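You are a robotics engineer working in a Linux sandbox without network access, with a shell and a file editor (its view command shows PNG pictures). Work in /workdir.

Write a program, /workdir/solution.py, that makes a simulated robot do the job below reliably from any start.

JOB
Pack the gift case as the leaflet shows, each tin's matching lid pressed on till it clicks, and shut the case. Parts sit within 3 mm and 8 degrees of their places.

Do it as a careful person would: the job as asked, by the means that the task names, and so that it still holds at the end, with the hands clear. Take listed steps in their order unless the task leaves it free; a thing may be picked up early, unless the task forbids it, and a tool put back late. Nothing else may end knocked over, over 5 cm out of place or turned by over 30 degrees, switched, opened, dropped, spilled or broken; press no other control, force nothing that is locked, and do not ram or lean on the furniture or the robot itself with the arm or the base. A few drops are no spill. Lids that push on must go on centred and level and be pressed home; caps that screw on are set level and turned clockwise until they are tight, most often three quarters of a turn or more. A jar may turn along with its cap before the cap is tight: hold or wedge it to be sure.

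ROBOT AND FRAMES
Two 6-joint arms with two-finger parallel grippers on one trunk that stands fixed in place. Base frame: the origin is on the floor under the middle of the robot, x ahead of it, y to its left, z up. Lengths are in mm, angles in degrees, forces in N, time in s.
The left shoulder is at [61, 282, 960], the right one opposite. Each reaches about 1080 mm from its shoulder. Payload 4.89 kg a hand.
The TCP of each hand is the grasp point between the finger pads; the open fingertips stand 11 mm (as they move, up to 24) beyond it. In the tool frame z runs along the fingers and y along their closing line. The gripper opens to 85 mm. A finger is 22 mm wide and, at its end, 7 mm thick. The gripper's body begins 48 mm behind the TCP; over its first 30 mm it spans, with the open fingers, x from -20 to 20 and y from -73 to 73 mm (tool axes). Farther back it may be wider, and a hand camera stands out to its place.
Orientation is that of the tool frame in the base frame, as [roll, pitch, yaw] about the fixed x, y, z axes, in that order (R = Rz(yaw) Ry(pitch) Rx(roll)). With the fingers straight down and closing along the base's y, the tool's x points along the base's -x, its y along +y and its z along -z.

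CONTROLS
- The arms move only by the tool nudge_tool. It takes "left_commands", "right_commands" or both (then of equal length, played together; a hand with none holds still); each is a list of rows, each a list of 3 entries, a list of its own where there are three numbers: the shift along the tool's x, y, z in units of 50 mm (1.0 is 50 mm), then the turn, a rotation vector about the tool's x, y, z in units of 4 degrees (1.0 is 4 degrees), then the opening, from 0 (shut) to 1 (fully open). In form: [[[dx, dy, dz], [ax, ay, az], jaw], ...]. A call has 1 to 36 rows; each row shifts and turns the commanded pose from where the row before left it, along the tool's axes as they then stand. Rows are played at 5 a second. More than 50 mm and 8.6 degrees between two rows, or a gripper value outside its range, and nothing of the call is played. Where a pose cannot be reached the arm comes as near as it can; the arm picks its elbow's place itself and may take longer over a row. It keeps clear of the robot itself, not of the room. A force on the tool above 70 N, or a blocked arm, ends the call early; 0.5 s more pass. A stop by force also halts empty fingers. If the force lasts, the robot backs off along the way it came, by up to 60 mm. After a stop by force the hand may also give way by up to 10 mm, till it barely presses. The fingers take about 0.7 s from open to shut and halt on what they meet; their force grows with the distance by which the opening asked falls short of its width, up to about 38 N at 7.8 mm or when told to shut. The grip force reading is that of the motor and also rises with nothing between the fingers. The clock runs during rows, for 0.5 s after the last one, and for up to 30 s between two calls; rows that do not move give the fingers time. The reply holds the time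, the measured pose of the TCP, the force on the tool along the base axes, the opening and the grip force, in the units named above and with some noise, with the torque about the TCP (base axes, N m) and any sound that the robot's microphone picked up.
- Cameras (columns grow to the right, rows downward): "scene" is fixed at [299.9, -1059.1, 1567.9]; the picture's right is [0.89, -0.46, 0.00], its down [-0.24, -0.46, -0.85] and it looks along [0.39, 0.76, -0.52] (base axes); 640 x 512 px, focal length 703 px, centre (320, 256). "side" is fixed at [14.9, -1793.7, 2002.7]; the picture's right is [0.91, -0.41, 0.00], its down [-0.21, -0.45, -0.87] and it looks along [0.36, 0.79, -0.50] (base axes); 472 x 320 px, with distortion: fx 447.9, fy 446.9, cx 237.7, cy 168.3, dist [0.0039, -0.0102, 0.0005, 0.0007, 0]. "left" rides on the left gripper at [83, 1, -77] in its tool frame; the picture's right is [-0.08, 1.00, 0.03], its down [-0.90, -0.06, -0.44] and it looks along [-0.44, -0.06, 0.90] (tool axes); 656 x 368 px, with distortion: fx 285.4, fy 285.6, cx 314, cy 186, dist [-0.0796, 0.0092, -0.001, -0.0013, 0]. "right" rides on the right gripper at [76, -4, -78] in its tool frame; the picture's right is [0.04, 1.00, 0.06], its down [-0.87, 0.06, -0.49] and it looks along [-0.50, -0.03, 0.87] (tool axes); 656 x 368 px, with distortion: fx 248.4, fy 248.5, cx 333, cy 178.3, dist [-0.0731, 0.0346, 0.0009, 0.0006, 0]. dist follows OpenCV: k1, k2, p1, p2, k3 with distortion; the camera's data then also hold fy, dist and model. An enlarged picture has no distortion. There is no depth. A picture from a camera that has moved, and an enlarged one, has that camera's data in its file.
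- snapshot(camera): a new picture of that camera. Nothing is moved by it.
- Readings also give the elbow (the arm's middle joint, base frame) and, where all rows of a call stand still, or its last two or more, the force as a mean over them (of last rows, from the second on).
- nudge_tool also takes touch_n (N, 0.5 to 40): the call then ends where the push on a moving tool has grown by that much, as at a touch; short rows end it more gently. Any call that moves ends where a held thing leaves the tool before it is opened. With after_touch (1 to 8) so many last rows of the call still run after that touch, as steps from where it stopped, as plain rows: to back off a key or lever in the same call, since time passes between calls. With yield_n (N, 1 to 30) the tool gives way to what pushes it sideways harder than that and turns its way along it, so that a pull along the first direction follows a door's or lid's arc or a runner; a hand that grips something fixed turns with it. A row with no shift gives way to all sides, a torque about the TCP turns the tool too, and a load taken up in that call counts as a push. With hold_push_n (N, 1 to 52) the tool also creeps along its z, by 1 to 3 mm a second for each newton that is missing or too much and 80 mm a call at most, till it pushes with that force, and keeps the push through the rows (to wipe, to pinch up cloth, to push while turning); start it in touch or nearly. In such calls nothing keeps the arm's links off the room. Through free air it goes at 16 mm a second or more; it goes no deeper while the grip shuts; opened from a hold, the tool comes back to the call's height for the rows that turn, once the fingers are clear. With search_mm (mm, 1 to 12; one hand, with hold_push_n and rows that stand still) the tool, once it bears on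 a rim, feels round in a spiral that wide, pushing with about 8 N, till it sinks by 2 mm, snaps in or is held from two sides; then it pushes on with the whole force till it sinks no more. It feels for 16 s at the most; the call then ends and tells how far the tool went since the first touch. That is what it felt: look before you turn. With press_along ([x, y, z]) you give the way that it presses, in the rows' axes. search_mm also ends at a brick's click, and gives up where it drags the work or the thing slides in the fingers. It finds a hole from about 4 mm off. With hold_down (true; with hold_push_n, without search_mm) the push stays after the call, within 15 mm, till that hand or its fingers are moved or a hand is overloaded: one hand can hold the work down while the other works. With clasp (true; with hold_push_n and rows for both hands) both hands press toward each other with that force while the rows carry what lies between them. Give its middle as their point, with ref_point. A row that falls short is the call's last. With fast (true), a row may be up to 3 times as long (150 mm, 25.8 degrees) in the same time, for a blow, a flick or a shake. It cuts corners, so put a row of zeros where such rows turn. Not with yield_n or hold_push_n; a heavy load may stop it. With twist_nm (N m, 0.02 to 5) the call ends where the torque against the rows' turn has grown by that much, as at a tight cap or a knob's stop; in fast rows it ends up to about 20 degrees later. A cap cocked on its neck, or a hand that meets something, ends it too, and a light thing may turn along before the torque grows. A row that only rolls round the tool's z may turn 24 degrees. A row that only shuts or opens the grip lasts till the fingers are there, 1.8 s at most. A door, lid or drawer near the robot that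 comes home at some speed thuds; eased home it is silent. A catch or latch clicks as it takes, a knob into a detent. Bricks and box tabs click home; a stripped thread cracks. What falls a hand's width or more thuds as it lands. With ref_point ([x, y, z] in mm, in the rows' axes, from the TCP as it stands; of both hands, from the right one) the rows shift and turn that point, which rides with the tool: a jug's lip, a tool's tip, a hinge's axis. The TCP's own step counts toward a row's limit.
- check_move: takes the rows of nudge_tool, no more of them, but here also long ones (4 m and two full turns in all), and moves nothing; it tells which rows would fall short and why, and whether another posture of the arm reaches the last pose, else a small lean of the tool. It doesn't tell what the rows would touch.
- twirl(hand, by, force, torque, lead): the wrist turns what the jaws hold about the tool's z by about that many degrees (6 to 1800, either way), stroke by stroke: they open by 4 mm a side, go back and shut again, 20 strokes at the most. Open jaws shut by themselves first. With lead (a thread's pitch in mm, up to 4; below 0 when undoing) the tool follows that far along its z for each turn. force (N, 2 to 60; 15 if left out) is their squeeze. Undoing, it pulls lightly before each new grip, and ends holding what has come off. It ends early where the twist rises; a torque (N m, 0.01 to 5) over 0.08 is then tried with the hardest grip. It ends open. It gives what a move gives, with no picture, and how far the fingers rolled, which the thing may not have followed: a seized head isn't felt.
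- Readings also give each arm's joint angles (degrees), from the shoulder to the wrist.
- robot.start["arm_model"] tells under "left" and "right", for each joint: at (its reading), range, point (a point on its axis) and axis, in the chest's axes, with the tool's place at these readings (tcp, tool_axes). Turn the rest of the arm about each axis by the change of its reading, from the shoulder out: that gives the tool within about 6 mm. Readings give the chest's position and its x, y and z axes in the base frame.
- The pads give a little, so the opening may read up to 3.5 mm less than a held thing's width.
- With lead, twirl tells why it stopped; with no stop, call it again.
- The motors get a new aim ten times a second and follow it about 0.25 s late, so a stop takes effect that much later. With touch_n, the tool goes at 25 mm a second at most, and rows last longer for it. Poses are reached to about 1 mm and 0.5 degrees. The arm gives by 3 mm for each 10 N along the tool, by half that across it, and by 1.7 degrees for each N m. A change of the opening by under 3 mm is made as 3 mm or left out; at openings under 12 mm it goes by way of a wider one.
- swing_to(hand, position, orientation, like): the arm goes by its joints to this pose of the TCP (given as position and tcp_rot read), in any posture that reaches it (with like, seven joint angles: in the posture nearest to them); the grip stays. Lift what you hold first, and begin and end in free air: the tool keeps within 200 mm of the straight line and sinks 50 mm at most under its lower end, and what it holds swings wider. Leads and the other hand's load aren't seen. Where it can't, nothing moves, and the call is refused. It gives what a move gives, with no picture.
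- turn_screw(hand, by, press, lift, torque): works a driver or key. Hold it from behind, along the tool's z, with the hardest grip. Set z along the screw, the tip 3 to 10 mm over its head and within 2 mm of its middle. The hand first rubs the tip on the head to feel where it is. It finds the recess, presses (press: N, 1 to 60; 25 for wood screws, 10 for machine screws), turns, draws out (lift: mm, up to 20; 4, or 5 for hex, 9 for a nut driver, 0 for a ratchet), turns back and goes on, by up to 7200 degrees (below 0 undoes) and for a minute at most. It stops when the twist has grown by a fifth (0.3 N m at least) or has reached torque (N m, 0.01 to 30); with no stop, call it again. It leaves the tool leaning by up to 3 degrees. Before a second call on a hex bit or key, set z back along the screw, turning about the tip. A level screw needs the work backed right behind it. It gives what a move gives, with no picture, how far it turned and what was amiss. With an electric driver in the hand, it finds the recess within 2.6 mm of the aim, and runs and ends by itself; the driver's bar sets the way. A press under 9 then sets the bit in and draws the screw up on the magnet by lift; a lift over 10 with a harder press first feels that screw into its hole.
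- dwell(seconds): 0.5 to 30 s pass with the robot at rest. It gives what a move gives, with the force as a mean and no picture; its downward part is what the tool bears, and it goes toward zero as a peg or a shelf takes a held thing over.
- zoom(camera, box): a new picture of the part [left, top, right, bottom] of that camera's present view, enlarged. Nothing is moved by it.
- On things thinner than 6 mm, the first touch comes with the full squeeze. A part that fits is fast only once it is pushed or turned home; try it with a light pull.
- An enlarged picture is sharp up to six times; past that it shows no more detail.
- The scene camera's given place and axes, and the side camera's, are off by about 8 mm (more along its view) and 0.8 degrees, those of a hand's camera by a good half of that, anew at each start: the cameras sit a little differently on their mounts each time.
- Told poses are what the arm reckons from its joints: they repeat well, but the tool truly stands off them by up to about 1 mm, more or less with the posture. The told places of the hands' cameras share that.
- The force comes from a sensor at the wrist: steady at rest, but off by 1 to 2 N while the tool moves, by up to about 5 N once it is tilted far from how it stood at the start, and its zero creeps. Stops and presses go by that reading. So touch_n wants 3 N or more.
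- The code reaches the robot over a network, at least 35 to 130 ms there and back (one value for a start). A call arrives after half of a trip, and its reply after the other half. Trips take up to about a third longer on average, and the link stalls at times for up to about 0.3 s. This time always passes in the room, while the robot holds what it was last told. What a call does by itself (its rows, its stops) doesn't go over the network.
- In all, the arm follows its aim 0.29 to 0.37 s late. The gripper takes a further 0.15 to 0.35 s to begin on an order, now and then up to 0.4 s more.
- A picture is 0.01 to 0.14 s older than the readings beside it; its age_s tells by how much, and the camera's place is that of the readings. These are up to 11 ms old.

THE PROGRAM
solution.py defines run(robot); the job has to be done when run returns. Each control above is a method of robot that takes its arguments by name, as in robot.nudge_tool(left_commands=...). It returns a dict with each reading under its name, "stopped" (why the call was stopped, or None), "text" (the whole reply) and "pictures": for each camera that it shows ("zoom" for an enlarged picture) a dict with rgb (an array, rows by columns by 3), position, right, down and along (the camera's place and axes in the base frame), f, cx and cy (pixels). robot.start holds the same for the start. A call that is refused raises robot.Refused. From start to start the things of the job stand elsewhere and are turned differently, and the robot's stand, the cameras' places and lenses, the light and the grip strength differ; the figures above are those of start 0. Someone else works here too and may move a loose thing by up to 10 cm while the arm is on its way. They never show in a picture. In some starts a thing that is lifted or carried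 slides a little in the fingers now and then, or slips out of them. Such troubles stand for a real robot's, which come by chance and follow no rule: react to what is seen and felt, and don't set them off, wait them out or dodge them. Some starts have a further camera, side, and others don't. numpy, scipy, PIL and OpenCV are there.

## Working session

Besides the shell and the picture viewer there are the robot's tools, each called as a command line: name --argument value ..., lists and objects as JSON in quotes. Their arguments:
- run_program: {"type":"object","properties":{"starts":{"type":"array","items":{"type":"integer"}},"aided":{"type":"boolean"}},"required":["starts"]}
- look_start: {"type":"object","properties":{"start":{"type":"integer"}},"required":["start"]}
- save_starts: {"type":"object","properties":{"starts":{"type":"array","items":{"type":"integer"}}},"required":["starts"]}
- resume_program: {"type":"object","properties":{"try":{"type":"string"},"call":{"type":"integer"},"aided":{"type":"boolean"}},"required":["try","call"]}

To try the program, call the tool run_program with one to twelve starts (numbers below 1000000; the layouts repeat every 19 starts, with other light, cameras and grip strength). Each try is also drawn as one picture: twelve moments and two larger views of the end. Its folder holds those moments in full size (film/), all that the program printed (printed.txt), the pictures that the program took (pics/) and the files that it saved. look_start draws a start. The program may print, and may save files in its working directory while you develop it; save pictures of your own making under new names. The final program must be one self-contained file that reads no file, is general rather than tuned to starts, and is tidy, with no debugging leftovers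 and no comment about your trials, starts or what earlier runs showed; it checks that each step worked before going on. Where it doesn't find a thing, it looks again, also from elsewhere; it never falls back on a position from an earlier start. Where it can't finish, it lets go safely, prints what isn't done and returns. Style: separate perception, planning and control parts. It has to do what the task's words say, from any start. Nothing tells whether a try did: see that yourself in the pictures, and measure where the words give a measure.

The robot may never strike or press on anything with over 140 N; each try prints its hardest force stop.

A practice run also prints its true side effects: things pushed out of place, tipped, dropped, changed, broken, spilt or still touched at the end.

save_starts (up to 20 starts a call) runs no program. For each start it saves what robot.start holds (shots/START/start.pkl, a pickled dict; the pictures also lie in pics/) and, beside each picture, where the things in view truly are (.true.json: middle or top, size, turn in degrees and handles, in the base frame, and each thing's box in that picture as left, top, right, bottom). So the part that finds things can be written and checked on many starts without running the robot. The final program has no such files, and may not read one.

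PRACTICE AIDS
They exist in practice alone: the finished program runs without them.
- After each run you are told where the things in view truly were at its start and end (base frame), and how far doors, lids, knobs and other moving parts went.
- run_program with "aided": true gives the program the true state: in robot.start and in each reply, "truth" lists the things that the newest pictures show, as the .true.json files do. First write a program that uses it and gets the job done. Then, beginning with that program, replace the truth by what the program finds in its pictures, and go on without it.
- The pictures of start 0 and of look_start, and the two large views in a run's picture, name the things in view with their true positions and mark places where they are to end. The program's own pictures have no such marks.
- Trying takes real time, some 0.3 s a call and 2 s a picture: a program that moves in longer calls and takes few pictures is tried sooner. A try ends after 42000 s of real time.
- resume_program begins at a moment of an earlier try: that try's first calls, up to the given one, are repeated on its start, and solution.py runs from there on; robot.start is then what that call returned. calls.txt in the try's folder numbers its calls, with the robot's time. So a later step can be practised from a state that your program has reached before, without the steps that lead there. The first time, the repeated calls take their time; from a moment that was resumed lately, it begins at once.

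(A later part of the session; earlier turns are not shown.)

run_program --starts '[1,2,3,5,6,7,8,9,10,11,12,13]' --aided true

```text
start 1: the program ran to its end; ended at 122 s after 74 calls; force stops 0; side effects: none; picture: runs/009_start1/film.png
truly, at the start (base frame, mm): gift case middle [787.0, 166.0, 750.0], turned -74.0 degrees; gift tin middle [874.0, 493.0, 758.0], turned -68.0 degrees; gift tin middle [573.0, 454.0, 758.0], turned 132.0 degrees; gift tin middle [656.0, 354.0, 758.0], turned -78.0 degrees; gift tin middle [588.0, 371.0, 758.0], turned -143.0 degrees; gift tin middle [651.0, 538.0, 758.0], turned -58.0 degrees; tea infuser middle [760.0, 427.0, 757.0], turned 101.0 degrees; sand timer middle [875.0, 555.0, 760.0], turned -102.0 degrees; bamboo scoop middle [853.0, -19.0, 745.0], turned 115.0 degrees; gift tin lid middle [668.0, 59.0, 742.0], turned 9.0 degrees; gift tin lid middle [863.0, -248.0, 742.0], turned -7.0 degrees; gift tin lid middle [614.0, 251.0, 742.0], turned -37.0 degrees; gift tin lid middle [678.0, -140.0, 742.0], turned -159.0 degrees; gift tin lid middle [810.0, -160.0, 742.0], turned 60.0 degrees
truly, at the end (base frame, mm): gift case middle [787.0, 166.0, 750.0], turned -74.0 degrees; gift tin middle [874.0, 493.0, 758.0], turned -68.0 degrees; gift tin middle [573.0, 454.0, 758.0], turned 132.0 degrees; gift tin middle [656.0, 354.0, 758.0], turned -78.0 degrees; gift tin middle [588.0, 371.0, 758.0], turned -143.0 degrees; gift tin middle [651.0, 538.0, 758.0], turned -58.0 degrees; tea infuser middle [760.0, 427.0, 757.0], turned 101.0 degrees; sand timer middle [875.0, 555.0, 760.0], turned -102.0 degrees; bamboo scoop middle [853.0, -19.0, 745.0], turned 115.0 degrees; gift tin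 lid middle [668.0, 59.0, 742.0], turned 9.0 degrees; gift tin lid middle [863.0, -248.0, 742.0], turned -7.0 degrees; gift tin lid middle [614.0, 251.0, 742.0], turned -37.0 degrees; gift tin lid middle [678.0, -140.0, 742.0], turned -159.0 degrees; gift tin lid middle [810.0, -160.0, 742.0], turned 60.0 degrees
truly, parts that move: gift case lid turns from 0 (shut) to 110 (open) degrees: 110 at the start, 110 to 110 on the way, 110 at the end

start 2: the program ran to its end; ended at 121 s after 72 calls; force stops 0; side effects: none; picture: runs/009_start2/film.png
truly, at the start (base frame, mm): gift case middle [783.0, 77.0, 746.0], turned -96.0 degrees; gift tin middle [812.0, 453.0, 754.0], turned 12.0 degrees; gift tin middle [847.0, 224.0, 754.0], turned 172.0 degrees; gift tin middle [634.0, 414.0, 754.0], turned -112.0 degrees; gift tin middle [996.0, 308.0, 754.0], turned -172.0 degrees; gift tin middle [944.0, 175.0, 754.0], turned -87.0 degrees; tea infuser middle [641.0, 233.0, 753.0], turned -42.0 degrees; sand timer middle [738.0, 293.0, 756.0], turned -51.0 degrees; bamboo scoop middle [865.0, -86.0, 741.0], turned 159.0 degrees; gift tin lid middle [733.0, -304.0, 738.0], turned 71.0 degrees; gift tin lid middle [825.0, -437.0, 738.0], turned 103.0 degrees; gift tin lid middle [907.0, -251.0, 738.0], turned -113.0 degrees; gift tin lid middle [780.0, -136.0, 738.0], turned -76.0 degrees; gift tin lid middle [674.0, -68.0, 738.0], turned -45.0 degrees
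truly, at the end (base frame, mm): gift case middle [783.0, 77.0, 746.0], turned -96.0 degrees; gift tin middle [812.0, 453.0, 754.0], turned 12.0 degrees; gift tin middle [847.0, 224.0, 754.0], turned 172.0 degrees; gift tin middle [634.0, 414.0, 754.0], turned -112.0 degrees; gift tin middle [996.0, 308.0, 754.0], turned -172.0 degrees; gift tin middle [944.0, 175.0, 754.0], turned -87.0 degrees; tea infuser middle [641.0, 233.0, 753.0], turned -42.0 degrees; sand timer middle [738.0, 293.0, 756.0], turned -51.0 degrees; bamboo scoop middle [865.0, -86.0, 741.0], turned 159.0 degrees; gift tin lid middle [733.0, -304.0, 738.0], turned 71.0 degrees; gift tin lid middle [825.0, -437.0, 738.0], turned 103.0 degrees; gift tin lid middle [907.0, -251.0, 738.0], turned -113.0 degrees; gift tin lid middle [780.0, -136.0, 738.0], turned -76.0 degrees; gift tin lid middle [674.0, -68.0, 738.0], turned -45.0 degrees
truly, parts that move: gift case lid turns from 0 (shut) to 110 (open) degrees: 110 at the start, 110 to 110 on the way, 110 at the end
cannot reach {'name': 'gift tin', 'centre': [944.0, 175.0, 754.0], 'size': [43.0, 43.0, 43.0], 'yaw': -87.0, 'tilt': 0, 'foot_top_z': [733.0, 776.0]}

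start 3: the program ran to its end; ended at 120 s after 74 calls; force stops 0; side effects: none; picture: runs/009_start3/film.png
truly, at the start (base frame, mm): gift case middle [794.0, 146.0, 748.0], turned -101.0 degrees; gift tin middle [756.0, 476.0, 757.0], turned -146.0 degrees; gift tin middle [827.0, 480.0, 757.0], turned -110.0 degrees; gift tin middle [675.0, 436.0, 757.0], turned 106.0 degrees; gift tin middle [969.0, 295.0, 757.0], turned -74.0 degrees; gift tin middle [644.0, 342.0, 757.0], turned -50.0 degrees; tea infuser middle [875.0, 413.0, 756.0], turned -162.0 degrees; sand timer middle [815.0, 319.0, 759.0], turned -51.0 degrees; bamboo scoop middle [981.0, -106.0, 743.0], turned 129.0 degrees; gift tin lid middle [792.0, -188.0, 740.0], turned -33.0 degrees; gift tin lid middle [874.0, -97.0, 740.0], turned -175.0 degrees; gift tin lid middle [906.0, -169.0, 740.0], turned 180.0 degrees; gift tin lid middle [688.0, -58.0, 740.0], turned -94.0 degrees; gift tin lid middle [794.0, -63.0, 740.0], turned -126.0 degrees; gift case lid middle [948.0, 115.0, 846.0], turned to 110.0 degrees (shut 0.0, open 110.0)
truly, at the end (base frame, mm): gift case middle [794.0, 146.0, 748.0], turned -101.0 degrees; gift tin middle [756.0, 476.0, 757.0], turned -146.0 degrees; gift tin middle [827.0, 480.0, 757.0], turned -110.0 degrees; gift tin middle [675.0, 436.0, 757.0], turned 106.0 degrees; gift tin middle [969.0, 295.0, 757.0], turned -74.0 degrees; gift tin middle [644.0, 342.0, 757.0], turned -50.0 degrees; tea infuser middle [875.0, 413.0, 756.0], turned -162.0 degrees; sand timer middle [815.0, 319.0, 759.0], turned -51.0 degrees; bamboo scoop middle [981.0, -106.0, 743.0], turned 129.0 degrees; gift tin lid middle [792.0, -188.0, 740.0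], turned -33.0 degrees; gift tin lid middle [874.0, -97.0, 740.0], turned -175.0 degrees; gift tin lid middle [906.0, -169.0, 740.0], turned 180.0 degrees; gift tin lid middle [688.0, -58.0, 740.0], turned -94.0 degrees; gift tin lid middle [794.0, -63.0, 740.0], turned -126.0 degrees
truly, parts that move: gift case lid turns from 0 (shut) to 110 (open) degrees: 110 at the start, 110 to 110 on the way, 110 at the end

start 5: the program ran to its end; ended at 131 s after 74 calls; force stops 0; side effects: none; picture: runs/009_start5/film.png
truly, at the start (base frame, mm): gift case middle [860.0, -187.0, 743.0], turned 63.0 degrees; gift tin middle [627.0, 113.0, 751.0], turned 146.0 degrees; gift tin middle [717.0, 102.0, 751.0], turned -72.0 degrees; gift tin middle [847.0, 75.0, 751.0], turned -96.0 degrees; gift tin middle [980.0, 120.0, 751.0], turned 161.0 degrees; gift tin middle [693.0, -23.0, 751.0], turned -161.0 degrees; tea infuser middle [605.0, -3.0, 750.0], turned 153.0 degrees; sand timer middle [971.0, 37.0, 753.0], turned -166.0 degrees; bamboo scoop middle [803.0, -483.0, 738.0], turned 25.0 degrees; gift tin lid middle [602.0, -542.0, 735.0], turned 47.0 degrees; gift tin lid middle [695.0, -479.0, 735.0], turned -33.0 degrees; gift tin lid middle [773.0, -341.0, 735.0], turned 94.0 degrees; gift tin lid middle [549.0, -403.0, 735.0], turned -39.0 degrees; gift tin lid middle [648.0, -365.0, 735.0], turned -8.0 degrees; gift case lid middle [728.0, -121.0, 834.0], turned to 110.0 degrees (shut 0.0, open 110.0)
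truly, at the end (base frame, mm): gift case middle [860.0, -187.0, 743.0], turned 63.0 degrees; gift tin middle [627.0, 113.0, 751.0], turned 146.0 degrees; gift tin middle [717.0, 102.0, 751.0], turned -72.0 degrees; gift tin middle [847.0, 75.0, 751.0], turned -96.0 degrees; gift tin middle [980.0, 120.0, 751.0], turned 161.0 degrees; gift tin middle [693.0, -23.0, 751.0], turned -161.0 degrees; tea infuser middle [605.0, -3.0, 750.0], turned 153.0 degrees; sand timer middle [971.0, 37.0, 753.0], turned -166.0 degrees; bamboo scoop middle [803.0, -483.0, 738.0], turned 25.0 degrees; gift tin lid middle [602.0, -542.0, 735.0], turned 47.0 degrees; gift tin lid middle [695.0, -479.0, 735.0], turned -33.0 degrees; gift tin lid middle [773.0, -341.0, 735.0], turned 94.0 degrees; gift tin lid middle [549.0, -403.0, 735.0], turned -39.0 degrees; gift tin lid middle [648.0, -365.0, 735.0], turned -8.0 degrees
truly, parts that move: gift case lid turns from 0 (shut) to 110 (open) degrees: 110 at the start, 110 to 110 on the way, 110 at the end

start 6: the program ran to its end; ended at 119 s after 74 calls; force stops 0; side effects: none; picture: runs/009_start6/film.png
truly, at the start (base frame, mm): gift case middle [886.0, 110.0, 747.0], turned -40.0 degrees; gift tin middle [666.0, 477.0, 756.0], turned -71.0 degrees; gift tin middle [708.0, 402.0, 756.0], turned -23.0 degrees; gift tin middle [765.0, 494.0, 756.0], turned 47.0 degrees; gift tin middle [647.0, 45.0, 756.0], turned 46.0 degrees; gift tin middle [654.0, 356.0, 756.0], turned 20.0 degrees; tea infuser middle [837.0, 384.0, 755.0], turned 103.0 degrees; sand timer middle [667.0, 303.0, 758.0], turned 142.0 degrees; bamboo scoop middle [673.0, -183.0, 742.0], turned -78.0 degrees; gift tin lid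 middle [713.0, -295.0, 739.0], turned -157.0 degrees; gift tin lid middle [924.0, -145.0, 739.0], turned -22.0 degrees; gift tin lid middle [763.0, -128.0, 739.0], turned -46.0 degrees; gift tin lid middle [709.0, -59.0, 739.0], turned -23.0 degrees; gift tin lid middle [922.0, -263.0, 739.0], turned 27.0 degrees; gift case lid middle [986.0, 228.0, 843.0], turned to 110.0 degrees (shut 0.0, open 110.0)
truly, at the end (base frame, mm): gift case middle [886.0, 110.0, 747.0], turned -40.0 degrees; gift tin middle [666.0, 477.0, 756.0], turned -71.0 degrees; gift tin middle [708.0, 402.0, 756.0], turned -23.0 degrees; gift tin middle [765.0, 494.0, 756.0], turned 47.0 degrees; gift tin middle [647.0, 45.0, 756.0], turned 46.0 degrees; gift tin middle [654.0, 356.0, 756.0], turned 20.0 degrees; tea infuser middle [837.0, 384.0, 755.0], turned 103.0 degrees; sand timer middle [667.0, 303.0, 758.0], turned 142.0 degrees; bamboo scoop middle [673.0, -183.0, 742.0], turned -78.0 degrees; gift tin lid middle [713.0, -295.0, 739.0], turned -157.0 degrees; gift tin lid middle [924.0, -145.0, 739.0], turned -22.0 degrees; gift tin lid middle [763.0, -128.0, 739.0], turned -46.0 degrees; gift tin lid middle [709.0, -59.0, 739.0], turned -23.0 degrees; gift tin lid middle [922.0, -263.0, 739.0], turned 27.0 degrees
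truly, parts that move: gift case lid turns from 0 (shut) to 110 (open) degrees: 110 at the start, 110 to 110 on the way, 110 at the end

start 7: the program ran to its end; ended at 116 s after 74 calls; force stops 0; side effects: none; picture: runs/009_start7/film.png
truly, at the start (base frame, mm): gift case middle [852.0, -84.0, 742.0], turned -112.0 degrees; gift tin middle [910.0, 105.0, 751.0], turned -104.0 degrees; gift tin middle [826.0, 99.0, 751.0], turned 32.0 degrees; gift tin middle [723.0, 219.0, 751.0], turned 17.0 degrees; gift tin middle [686.0, 55.0, 751.0], turned -47.0 degrees; gift tin middle [691.0, 127.0, 751.0], turned 23.0 degrees; tea infuser middle [816.0, 236.0, 750.0], turned 13.0 degrees; sand timer middle [669.0, -105.0, 753.0], turned -142.0 degrees; bamboo scoop middle [760.0, -281.0, 737.0], turned -114.0 degrees; gift tin lid middle [754.0, -416.0, 734.0], turned -73.0 degrees; gift tin lid middle [582.0, -531.0, 734.0], turned 29.0 degrees; gift tin lid middle [674.0, -376.0, 734.0], turned 166.0 degrees; gift tin lid middle [715.0, -491.0, 734.0], turned -176.0 degrees; gift tin lid middle [867.0, -256.0, 734.0], turned -67.0 degrees
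truly, at the end (base frame, mm): gift case middle [852.0, -84.0, 742.0], turned -112.0 degrees; gift tin middle [910.0, 105.0, 751.0], turned -104.0 degrees; gift tin middle [826.0, 99.0, 751.0], turned 32.0 degrees; gift tin middle [723.0, 219.0, 751.0], turned 17.0 degrees; gift tin middle [686.0, 55.0, 751.0], turned -47.0 degrees; gift tin middle [691.0, 127.0, 751.0], turned 23.0 degrees; tea infuser middle [816.0, 236.0, 750.0], turned 13.0 degrees; sand timer middle [669.0, -105.0, 753.0], turned -142.0 degrees; bamboo scoop middle [760.0, -281.0, 737.0], turned -114.0 degrees; gift tin lid middle [754.0, -416.0, 734.0], turned -73.0 degrees; gift tin lid middle [582.0, -531.0, 734.0], turned 29.0 degrees; gift tin lid middle [674.0, -376.0, 734.0], turned 166.0 degrees; gift tin lid middle [715.0, -491.0, 734.0], turned -176.0 degrees; gift tin lid middle [867.0, -256.0, 734.0], turned -67.0 degrees
truly, parts that move: gift case lid turns from 0 (shut) to 110 (open) degrees: 110 at the start, 110 to 110 on the way, 110 at the end

start 8: the program ran to its end; ended at 128 s after 74 calls; force stops 0; side effects: none; picture: runs/009_start8/film.png
truly, at the start (base frame, mm): gift case middle [855.0, 170.0, 754.0], turned -158.0 degrees; gift tin middle [730.0, 315.0, 762.0], turned 55.0 degrees; gift tin middle [738.0, 403.0, 762.0], turned 93.0 degrees; gift tin middle [673.0, 546.0, 762.0], turned -74.0 degrees; gift tin middle [643.0, 348.0, 762.0], turned 136.0 degrees; gift tin middle [887.0, 391.0, 762.0], turned 96.0 degrees; tea infuser middle [717.0, 506.0, 761.0], turned -165.0 degrees; sand timer middle [610.0, 387.0, 764.0], turned 0.0 degrees; bamboo scoop middle [922.0, -103.0, 749.0], turned -121.0 degrees; gift tin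 lid middle [688.0, -134.0, 746.0], turned 106.0 degrees; gift tin lid middle [688.0, 168.0, 746.0], turned 179.0 degrees; gift tin lid middle [612.0, 229.0, 746.0], turned 120.0 degrees; gift tin lid middle [850.0, -256.0, 746.0], turned -40.0 degrees; gift tin lid middle [710.0, -215.0, 746.0], turned 16.0 degrees; gift case lid middle [909.0, 36.0, 843.0], turned to 110.0 degrees (shut 0.0, open 110.0)
truly, at the end (base frame, mm): gift case middle [855.0, 170.0, 754.0], turned -158.0 degrees; gift tin middle [730.0, 315.0, 762.0], turned 55.0 degrees; gift tin middle [738.0, 403.0, 762.0], turned 93.0 degrees; gift tin middle [673.0, 546.0, 762.0], turned -74.0 degrees; gift tin middle [643.0, 348.0, 762.0], turned 136.0 degrees; gift tin middle [887.0, 391.0, 762.0], turned 96.0 degrees; tea infuser middle [717.0, 506.0, 761.0], turned -165.0 degrees; sand timer middle [610.0, 387.0, 764.0], turned 0.0 degrees; bamboo scoop middle [922.0, -103.0, 749.0], turned -121.0 degrees; gift tin lid middle [688.0, -134.0, 746.0], turned 106.0 degrees; gift tin lid middle [688.0, 168.0, 746.0], turned 179.0 degrees; gift tin lid middle [612.0, 229.0, 746.0], turned 120.0 degrees; gift tin lid middle [850.0, -256.0, 746.0], turned -40.0 degrees; gift tin lid middle [710.0, -215.0, 746.0], turned 16.0 degrees
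truly, parts that move: gift case lid turns from 0 (shut) to 110 (open) degrees: 110 at the start, 110 to 110 on the way, 110 at the end

start 9: the program ran to its end; ended at 139 s after 74 calls; force stops 0; side effects: none; picture: runs/009_start9/film.png
truly, at the start (base frame, mm): gift case middle [833.0, 53.0, 744.0], turned 86.0 degrees; gift tin middle [791.0, 319.0, 752.0], turned 179.0 degrees; gift tin middle [720.0, 351.0, 752.0], turned -125.0 degrees; gift tin middle [726.0, 256.0, 752.0], turned 178.0 degrees; gift tin middle [974.0, 222.0, 752.0], turned 67.0 degrees; gift tin middle [872.0, 254.0, 752.0], turned 42.0 degrees; tea infuser middle [949.0, 421.0, 751.0], turned -179.0 degrees; sand timer middle [914.0, 314.0, 754.0], turned 151.0 degrees; bamboo scoop middle [914.0, -264.0, 739.0], turned -105.0 degrees; gift tin lid middle [651.0, -133.0, 736.0], turned 156.0 degrees; gift tin lid middle [914.0, -161.0, 736.0], turned -38.0 degrees; gift tin lid middle [736.0, -261.0, 736.0], turned 130.0 degrees; gift tin lid middle [619.0, -398.0, 736.0], turned 124.0 degrees; gift tin lid middle [754.0, -361.0, 736.0], turned 118.0 degrees; gift case lid middle [686.0, 64.0, 835.0], turned to 110.0 degrees (shut 0.0, open 110.0)
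truly, at the end (base frame, mm): gift case middle [833.0, 53.0, 744.0], turned 86.0 degrees; gift tin middle [791.0, 319.0, 752.0], turned 179.0 degrees; gift tin middle [720.0, 351.0, 752.0], turned -125.0 degrees; gift tin middle [726.0, 256.0, 752.0], turned 178.0 degrees; gift tin middle [974.0, 222.0, 752.0], turned 67.0 degrees; gift tin middle [872.0, 254.0, 752.0], turned 42.0 degrees; tea infuser middle [949.0, 421.0, 751.0], turned -179.0 degrees; sand timer middle [914.0, 314.0, 754.0], turned 151.0 degrees; bamboo scoop middle [914.0, -264.0, 739.0], turned -105.0 degrees; gift tin lid middle [651.0, -133.0, 736.0], turned 156.0 degrees; gift tin lid middle [914.0, -161.0, 736.0], turned -38.0 degrees; gift tin lid middle [736.0, -261.0, 736.0], turned 130.0 degrees; gift tin lid middle [619.0, -398.0, 736.0], turned 124.0 degrees; gift tin lid middle [754.0, -361.0, 736.0], turned 118.0 degrees
truly, parts that move: gift case lid turns from 0 (shut) to 110 (open) degrees: 110 at the start, 110 to 110 on the way, 110 at the end

start 10: the program ran to its end; ended at 129 s after 74 calls; force stops 0; side effects: none; picture: runs/009_start10/film.png
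truly, at the start (base frame, mm): gift case middle [838.0, -64.0, 748.0], turned -4.0 degrees; gift tin middle [768.0, 383.0, 757.0], turned 74.0 degrees; gift tin middle [696.0, 106.0, 757.0], turned 107.0 degrees; gift tin middle [690.0, 283.0, 757.0], turned -126.0 degrees; gift tin middle [822.0, 280.0, 757.0], turned -67.0 degrees; gift tin middle [1023.0, 183.0, 757.0], turned -111.0 degrees; tea infuser middle [911.0, 330.0, 756.0], turned -1.0 degrees; sand timer middle [768.0, 144.0, 759.0], turned 21.0 degrees; bamboo scoop middle [628.0, -366.0, 743.0], turned -89.0 degrees; gift tin lid middle [756.0, -221.0, 741.0], turned -104.0 degrees; gift tin lid middle [650.0, -85.0, 741.0], turned -6.0 degrees; gift tin lid middle [645.0, 61.0, 741.0], turned -115.0 degrees; gift tin lid middle [596.0, -155.0, 741.0], turned -122.0 degrees; gift tin lid middle [832.0, -250.0, 741.0], turned -49.0 degrees; gift case lid middle [849.0, 82.0, 839.0], turned to 110.0 degrees (shut 0.0, open 110.0)
truly, at the end (base frame, mm): gift case middle [838.0, -64.0, 748.0], turned -4.0 degrees; gift tin middle [768.0, 383.0, 757.0], turned 74.0 degrees; gift tin middle [696.0, 106.0, 757.0], turned 107.0 degrees; gift tin middle [690.0, 283.0, 757.0], turned -126.0 degrees; gift tin middle [822.0, 280.0, 757.0], turned -67.0 degrees; gift tin middle [1023.0, 183.0, 757.0], turned -111.0 degrees; tea infuser middle [911.0, 330.0, 756.0], turned -1.0 degrees; sand timer middle [768.0, 144.0, 759.0], turned 21.0 degrees; bamboo scoop middle [628.0, -366.0, 743.0], turned -89.0 degrees; gift tin lid middle [756.0, -221.0, 741.0], turned -104.0 degrees; gift tin lid middle [650.0, -85.0, 741.0], turned -6.0 degrees; gift tin lid middle [645.0, 61.0, 741.0], turned -115.0 degrees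; gift tin lid middle [596.0, -155.0, 741.0], turned -122.0 degrees; gift tin lid middle [832.0, -250.0, 741.0], turned -49.0 degrees
truly, parts that move: gift case lid turns from 0 (shut) to 110 (open) degrees: 110 at the start, 110 to 110 on the way, 110 at the end

start 11: the program ran to its end; ended at 116 s after 74 calls; force stops 0; side effects: none; picture: runs/009_start11/film.png
truly, at the start (base frame, mm): gift case middle [786.0, 6.0, 759.0], turned -98.0 degrees; gift tin middle [679.0, 395.0, 768.0], turned 44.0 degrees; gift tin middle [853.0, 287.0, 768.0], turned -27.0 degrees; gift tin middle [872.0, 150.0, 768.0], turned 174.0 degrees; gift tin middle [775.0, 228.0, 768.0], turned 63.0 degrees; gift tin middle [905.0, 253.0, 768.0], turned -78.0 degrees; tea infuser middle [669.0, 183.0, 767.0], turned 137.0 degrees; sand timer middle [627.0, 62.0, 770.0], turned 61.0 degrees; bamboo scoop middle [878.0, -264.0, 754.0], turned 80.0 degrees; gift tin lid middle [615.0, -317.0, 751.0], turned 91.0 degrees; gift tin lid middle [700.0, -281.0, 751.0], turned 141.0 degrees; gift tin lid middle [612.0, -115.0, 751.0], turned -58.0 degrees; gift tin lid middle [634.0, -235.0, 751.0], turned 11.0 degrees; gift tin lid middle [747.0, -146.0, 751.0], turned 2.0 degrees
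truly, at the end (base frame, mm): gift case middle [786.0, 6.0, 759.0], turned -98.0 degrees; gift tin middle [679.0, 395.0, 768.0], turned 44.0 degrees; gift tin middle [853.0, 287.0, 768.0], turned -27.0 degrees; gift tin middle [872.0, 150.0, 768.0], turned 174.0 degrees; gift tin middle [775.0, 228.0, 768.0], turned 63.0 degrees; gift tin middle [905.0, 253.0, 768.0], turned -78.0 degrees; tea infuser middle [669.0, 183.0, 767.0], turned 137.0 degrees; sand timer middle [627.0, 62.0, 770.0], turned 61.0 degrees; bamboo scoop middle [878.0, -264.0, 754.0], turned 80.0 degrees; gift tin lid middle [615.0, -317.0, 751.0], turned 91.0 degrees; gift tin lid middle [700.0, -281.0, 751.0], turned 141.0 degrees; gift tin lid middle [612.0, -115.0, 751.0], turned -58.0 degrees; gift tin lid middle [634.0, -235.0, 751.0], turned 11.0 degrees; gift tin lid middle [747.0, -146.0, 751.0], turned 2.0 degrees
truly, parts that move: gift case lid turns from 0 (shut) to 110 (open) degrees: 110 at the start, 110 to 110 on the way, 110 at the end

start 12: the program ran to its end; ended at 127 s after 70 calls; force stops 0; side effects: none; picture: runs/009_start12/film.png
truly, at the start (base frame, mm): gift case middle [761.0, -220.0, 755.0], turned 155.0 degrees; gift tin middle [1006.0, -255.0, 763.0], turned 83.0 degrees; gift tin middle [873.0, 62.0, 763.0], turned 56.0 degrees; gift tin middle [759.0, 161.0, 763.0], turned 90.0 degrees; gift tin middle [818.0, -63.0, 763.0], turned 149.0 degrees; gift tin middle [1012.0, 6.0, 763.0], turned 7.0 degrees; tea infuser middle [649.0, -109.0, 763.0], turned 51.0 degrees; sand timer middle [713.0, -31.0, 765.0], turned -174.0 degrees; bamboo scoop middle [690.0, -457.0, 751.0], turned -140.0 degrees; gift tin lid middle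 [630.0, -303.0, 748.0], turned 87.0 degrees; gift tin lid middle [876.0, -490.0, 748.0], turned 68.0 degrees; gift tin lid middle [541.0, -600.0, 748.0], turned -6.0 degrees; gift tin lid middle [697.0, -553.0, 748.0], turned 10.0 degrees; gift tin lid middle [899.0, -361.0, 748.0], turned 82.0 degrees; gift case lid middle [701.0, -350.0, 844.0], turned to 110.0 degrees (shut 0.0, open 110.0)
truly, at the end (base frame, mm): gift case middle [761.0, -220.0, 755.0], turned 155.0 degrees; gift tin middle [1006.0, -255.0, 763.0], turned 83.0 degrees; gift tin middle [873.0, 62.0, 763.0], turned 56.0 degrees; gift tin middle [759.0, 161.0, 763.0], turned 90.0 degrees; gift tin middle [818.0, -63.0, 763.0], turned 149.0 degrees; gift tin middle [1012.0, 6.0, 763.0], turned 7.0 degrees; tea infuser middle [649.0, -109.0, 763.0], turned 51.0 degrees; sand timer middle [713.0, -31.0, 765.0], turned -174.0 degrees; bamboo scoop middle [690.0, -457.0, 751.0], turned -140.0 degrees; gift tin lid middle [630.0, -303.0, 748.0], turned 87.0 degrees; gift tin lid middle [876.0, -490.0, 748.0], turned 68.0 degrees; gift tin lid middle [541.0, -600.0, 748.0], turned -6.0 degrees; gift tin lid middle [697.0, -553.0, 748.0], turned 10.0 degrees; gift tin lid middle [899.0, -361.0, 748.0], turned 82.0 degrees; gift case lid middle [701.0, -350.0, 844.0], turned to 110.0 degrees (shut 0.0, open 110.0)
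truly, parts that move: gift case lid turns from 0 (shut) to 110 (open) degrees: 110 at the start, 110 to 110 on the way, 110 at the end
cannot reach {'name': 'gift tin', 'centre': [1006.0, -255.0, 763.0], 'size': [43.0, 43.0, 43.0], 'yaw': 83.0, 'tilt': 0, 'foot_top_z': [742.0, 785.0]}
cannot reach {'name': 'gift tin lid', 'centre': [630.0, -303.0, 748.0], 'size': [47.0, 47.0, 11.0], 'yaw': 87.0, 'tilt': 0, 'foot_top_z': [742.0, 753.0]}

start 13: the program ran to its end; ended at 136 s after 74 calls; force stops 0; side effects: none; picture: runs/009_start13/film.png
truly, at the start (base frame, mm): gift case middle [891.0, 98.0, 753.0], turned 164.0 degrees; gift tin middle [730.0, 489.0, 762.0], turned -122.0 degrees; gift tin middle [684.0, 42.0, 762.0], turned 167.0 degrees; gift tin middle [905.0, 451.0, 762.0], turned -119.0 degrees; gift tin middle [676.0, 256.0, 762.0], turned -124.0 degrees; gift tin middle [980.0, 264.0, 762.0], turned 43.0 degrees; tea infuser middle [663.0, 502.0, 761.0], turned 119.0 degrees; sand timer middle [750.0, 422.0, 765.0], turned -164.0 degrees; bamboo scoop middle [941.0, -220.0, 748.0], turned -51.0 degrees; gift tin lid middle [793.0, -246.0, 745.0], turned 105.0 degrees; gift tin lid middle [687.0, -154.0, 745.0], turned 96.0 degrees; gift tin lid middle [684.0, -39.0, 745.0], turned -32.0 degrees; gift tin lid middle [718.0, -240.0, 745.0], turned -82.0 degrees; gift tin lid middle [717.0, 139.0, 745.0], turned -131.0 degrees; gift case lid middle [848.0, -58.0, 854.0], turned to 110.0 degrees (shut 0.0, open 110.0)
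truly, at the end (base frame, mm): gift case middle [891.0, 98.0, 753.0], turned 164.0 degrees; gift tin middle [730.0, 489.0, 762.0], turned -122.0 degrees; gift tin middle [684.0, 42.0, 762.0], turned 167.0 degrees; gift tin middle [905.0, 451.0, 762.0], turned -119.0 degrees; gift tin middle [676.0, 256.0, 762.0], turned -124.0 degrees; gift tin middle [980.0, 264.0, 762.0], turned 43.0 degrees; tea infuser middle [663.0, 502.0, 761.0], turned 119.0 degrees; sand timer middle [750.0, 422.0, 765.0], turned -164.0 degrees; bamboo scoop middle [941.0, -220.0, 748.0], turned -51.0 degrees; gift tin lid middle [793.0, -246.0, 745.0], turned 105.0 degrees; gift tin lid middle [687.0, -154.0, 745.0], turned 96.0 degrees; gift tin lid middle [684.0, -39.0, 745.0], turned -32.0 degrees; gift tin lid middle [718.0, -240.0, 745.0], turned -82.0 degrees; gift tin lid middle [717.0, 139.0, 745.0], turned -131.0 degrees
truly, parts that move: gift case lid turns from 0 (shut) to 110 (open) degrees: 110 at the start, 110 to 110 on the way, 110 at the end
```

```bash
cd /workdir && ls -la . src exp runs && cat src/a_base.py
```

```text
.:
total 68
drwxr-xr-x  9 agent agent  4096 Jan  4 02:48 .
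drwxr-xr-x 22 root  root   4096 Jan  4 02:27 ..
drwxr-xr-x  2 agent agent  4096 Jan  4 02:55 exp
-rw-r--r--  1 agent agent   666 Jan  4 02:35 mont.py
drwxr-xr-x  2 agent agent  4096 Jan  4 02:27 pics
drwxr-xr-x 22 agent agent  4096 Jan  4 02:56 runs
drwxr-xr-x 22 agent agent  4096 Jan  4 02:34 shots
-rw-r--r--  1 agent agent 18415 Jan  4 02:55 solution.py
drwxr-xr-x  2 agent agent  4096 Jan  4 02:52 src
drwxr-xr-x  3 agent agent  4096 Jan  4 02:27 start0
-rw-r--r--  1 agent agent   783 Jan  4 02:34 tr.py
drwxr-xr-x  2 agent agent  4096 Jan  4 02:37 view

exp:
total 36
drwxr-xr-x 2 agent agent 4096 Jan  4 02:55 .
drwxr-xr-x 9 agent agent 4096 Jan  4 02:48 ..
-rw-r--r-- 1 agent agent  768 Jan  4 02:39 cam.py
-rw-r--r-- 1 agent agent 2968 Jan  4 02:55 collect.py
-rw-r--r-- 1 agent agent 1226 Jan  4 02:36 e1.py
-rw-r--r-- 1 agent agent 1926 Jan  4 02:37 e2.py
-rw-r--r-- 1 agent agent 1683 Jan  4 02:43 e3.py
-rw-r--r-- 1 agent agent  934 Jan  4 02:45 e4.py
-rw-r--r-- 1 agent agent 2410 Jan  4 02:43 lib.py

runs:
total 88
drwxr-xr-x 22 agent agent 4096 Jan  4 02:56 .
drwxr-xr-x  9 agent agent 4096 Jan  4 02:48 ..
drwxr-xr-x  4 agent agent 4096 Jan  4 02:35 002_start1
drwxr-xr-x  4 agent agent 4096 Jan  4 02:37 003_start3
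drwxr-xr-x  4 agent agent 4096 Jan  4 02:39 004_start3
drwxr-xr-x  4 agent agent 4096 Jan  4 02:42 005_start3
drwxr-xr-x  4 agent agent 4096 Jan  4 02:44 006_start3
drwxr-xr-x  4 agent agent 4096 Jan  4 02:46 007_start9
drwxr-xr-x  4 agent agent 4096 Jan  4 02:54 008_start0
drwxr-xr-x  4 agent agent 4096 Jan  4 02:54 008_start4
drwxr-xr-x  4 agent agent 4096 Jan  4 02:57 009_start1
drwxr-xr-x  4 agent agent 4096 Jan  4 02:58 009_start10
drwxr-xr-x  4 agent agent 4096 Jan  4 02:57 009_start11
drwxr-xr-x  4 agent agent 4096 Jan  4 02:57 009_start12
drwxr-xr-x  4 agent agent 4096 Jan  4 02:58 009_start13
drwxr-xr-x  4 agent agent 4096 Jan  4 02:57 009_start2
drwxr-xr-x  4 agent agent 4096 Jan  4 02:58 009_start3
drwxr-xr-x  4 agent agent 4096 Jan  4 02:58 009_start5
drwxr-xr-x  4 agent agent 4096 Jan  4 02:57 009_start6
drwxr-xr-x  4 agent agent 4096 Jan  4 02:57 009_start7
drwxr-xr-x  4 agent agent 4096 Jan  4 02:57 009_start8
drwxr-xr-x  4 agent agent 4096 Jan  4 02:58 009_start9

src:
total 28
drwxr-xr-x 2 agent agent 4096 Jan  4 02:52 .
drwxr-xr-x 9 agent agent 4096 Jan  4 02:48 ..
-rw-r--r-- 1 agent agent 7013 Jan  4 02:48 a_base.py
-rw-r--r-- 1 agent agent 5975 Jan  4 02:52 c_plan.py
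-rw-r--r-- 1 agent agent 2459 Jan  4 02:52 d_control.py
"""Pack the five-teas gift case as its leaflet shows, and shut it.

The file has five parts: shared geometry, perception, planning, control and
the job itself. Lengths are in mm, angles in degrees, frames are 4x4 matrices.
"""
import itertools
from dataclasses import dataclass

import cv2
import numpy as np
from scipy.optimize import linear_sum_assignment
from scipy.spatial.transform import Rotation

# =============================================================================
# Geometry and the product's proportions
# =============================================================================

UP = np.array([0.0, 0.0, 1.0])
FINGERS_DOWN = np.diag([-1.0, 1.0, -1.0])

# Nominal sizes; the true ones are these times one scale, which is measured.
# The case's frame lies in the middle of the insert's top, y toward the hinge.
CASE_SIZE = np.array([214.0, 194.0, 28.0])
COVER_DEPTH = 32.0
COVER_OPEN = 110.0
POCKETS = [(x, y) for y in (58.0, -8.0) for x in (-66.0, 0.0, 66.0)]
POCKET_RADIUS = 23.65
POCKET_DEPTH = 22.0
TIMER_POCKET = (72.0, -66.0)
TIMER_POCKET_RADIUS = 12.6
SLOT = (-30.0, -66.0)
SLOT_SIZE = (123.0, 34.0)
SLOT_DEPTH = 9.0
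PART_SIZE = {"tin": (46.0, 46.0, 46.0), "lid": (51.2, 51.2, 12.0), "infuser": (46.0, 46.0, 44.0),
             "timer": (24.0, 24.0, 50.0), "scoop": (120.0, 32.0, 18.0)}
LID_PLATE = 2.0
COLOURS = ("white", "blue", "yellow", "red", "green")


def unit(vector):
    return vector / np.maximum(np.linalg.norm(vector, axis=-1, keepdims=True), 1e-9)


def wrap(angle):
    return (angle + 180.0) % 360.0 - 180.0


def heading_of(vector):
    return np.degrees(np.arctan2(vector[..., 1], vector[..., 0]))


def angle_between(a, b):
    return np.degrees(np.arccos(np.clip(np.sum(unit(a) * unit(b), axis=-1), -1.0, 1.0)))


def turned(axes, angles):
    return Rotation.from_euler(axes, angles, degrees=True).as_matrix()


def frame(origin, rotation=np.eye(3)):
    origin = np.asarray(origin, float)
    result = np.zeros(np.broadcast_shapes(origin.shape[:-1], rotation.shape[:-2]) + (4, 4))
    result[..., :3, :3], result[..., :3, 3], result[..., 3, 3] = rotation, origin, 1.0
    return result


def carry(pose, points):
    """Points given in a frame (or in each of many frames), in the base frame."""
    moved = np.asarray(points, float) @ np.swapaxes(pose[..., :3, :3], -1, -2)
    return moved + (pose[..., None, :3, 3] if np.ndim(points) > 1 else pose[..., :3, 3])


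def shifted(pose, shift):
    return frame(pose[..., :3, 3] + shift, pose[..., :3, :3])


def stepped(pose, step):
    """A frame after a shift along, and a turn about, its own axes."""
    return pose @ frame(step[:3], Rotation.from_rotvec(step[3:6], degrees=True).as_matrix())


def tool_rotation(yaw, tilt, slope=0.0):
    """The tool's axes. Tilt is about the closing line; the fingers lean toward the heading yaw."""
    return turned("ZXY", np.stack(np.broadcast_arrays(yaw, slope, -tilt), -1)) @ FINGERS_DOWN


def tool_angles(pose):
    """Yaw, tilt and slope of a tool frame."""
    angles = Rotation.from_matrix(pose[..., :3, :3] @ FINGERS_DOWN).as_euler("ZXY", degrees=True)
    return angles[..., 0], -angles[..., 2], angles[..., 1]


def fingertip(opening):
    """How far the fingertips stand beyond the TCP; they swing on 57 mm links."""
    return 24.3 - 57.15 * (1.0 - np.sqrt(1.0 - (opening / 114.3 - 0.1) ** 2))


@dataclass
class Solid:
    """A box, or a cylinder along its z, centred in its frame."""
    pose: np.ndarray
    size: np.ndarray
    is_round: bool = False

    def distance(self, points):
        local = (points - self.pose[:3, 3]) @ self.pose[:3, :3]
        excess = np.abs(local) - np.asarray(self.size) / 2
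        if self.is_round:
            excess = excess[..., 1:]
            excess[..., 0] = np.hypot(local[..., 0], local[..., 1]) - self.size[0] / 2
        return np.linalg.norm(np.maximum(excess, 0.0), axis=-1) + np.minimum(excess.max(-1), 0.0)

    def hides(self, points, eye):
        """Which of the points have this solid between them and the eye."""
        half = np.asarray(self.size) / 2
        start = (points - self.pose[:3, 3]) @ self.pose[:3, :3]
        ray = (eye - points) @ self.pose[:3, :3] + 1e-9
        bounds = np.sort([(-half - start) / ray, (half - start) / ray], axis=0)
        enter, leave = bounds[0].max(-1), bounds[1].min(-1)
        if self.is_round:
            span = np.sum(ray[..., :2] ** 2, -1)
            middle = -np.sum(start[..., :2] * ray[..., :2], -1) / span
            outside = (np.sum(start[..., :2] ** 2, -1) - half[0] ** 2) / span
            chord = np.sqrt(np.maximum(middle ** 2 - outside, 0.0))
            enter, leave = np.maximum(enter, middle - chord), np.minimum(leave, middle + chord)
        return np.maximum(enter, 0.005) < np.minimum(leave, 1.0)


@dataclass(eq=False)
class Part:
    """One loose part. Its frame is in its middle, z up as it is to be packed."""
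    kind: str
    colour: str
    scale: float
    pocket: tuple = None
    pose: np.ndarray = None
    packed: bool = False

    def __str__(self):
        return f"{self.colour} {self.kind}"

    @property
    def size(self):
        return np.array(PART_SIZE[self.kind]) * self.scale

    @property
    def is_round(self):
        return self.kind != "scoop"

    def solid(self):
        return Solid(self.pose, self.size, self.is_round)

    def half_height(self, rotation):
        """How far the part reaches below its middle when it is turned so."""
        upward = np.abs(rotation[..., 2, :3])
        if self.is_round:
            level = np.hypot(upward[..., 0], upward[..., 1])
            return (level * self.size[0] + upward[..., 2] * self.size[2]) / 2
        return upward @ self.size / 2


@dataclass
class Case:
    """The gift case; its hinged lid is called the cover here."""
    pose: np.ndarray
    scale: float
    cover_angle: float = COVER_OPEN

    @property
    def top(self):
        return self.pose[2, 3]

    @property
    def table(self):
        return self.top - CASE_SIZE[2] * self.scale

    def at(self, x, y, z):
        """The frame at a nominal place of the case."""
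        return self.pose @ frame(np.array([x, y, z]) * self.scale)

    def seat(self, part):
        """The frame that a part has once it is packed."""
        half = PART_SIZE[part.kind][2] / 2
        if part.kind == "lid":
            return self.at(*part.pocket, PART_SIZE["tin"][2] - POCKET_DEPTH + LID_PLATE - half)
        return self.at(*part.pocket, half - (POCKET_DEPTH if part.is_round else SLOT_DEPTH))

    def hinge(self, angle):
        """The cover's frame: on the hinge, with the case's axes when it is shut."""
        return self.at(0.0, CASE_SIZE[1] / 2, 0.0) @ frame([0, 0, 0], turned("x", -angle))

    def body(self):
        return Solid(self.at(0.0, 0.0, -CASE_SIZE[2] / 2), CASE_SIZE * self.scale)

    def cover(self):
        size = np.array([*CASE_SIZE[:2], COVER_DEPTH]) * self.scale
        return Solid(self.hinge(self.cover_angle) @ frame(size * [0.0, -0.5, 0.5]), size)
```

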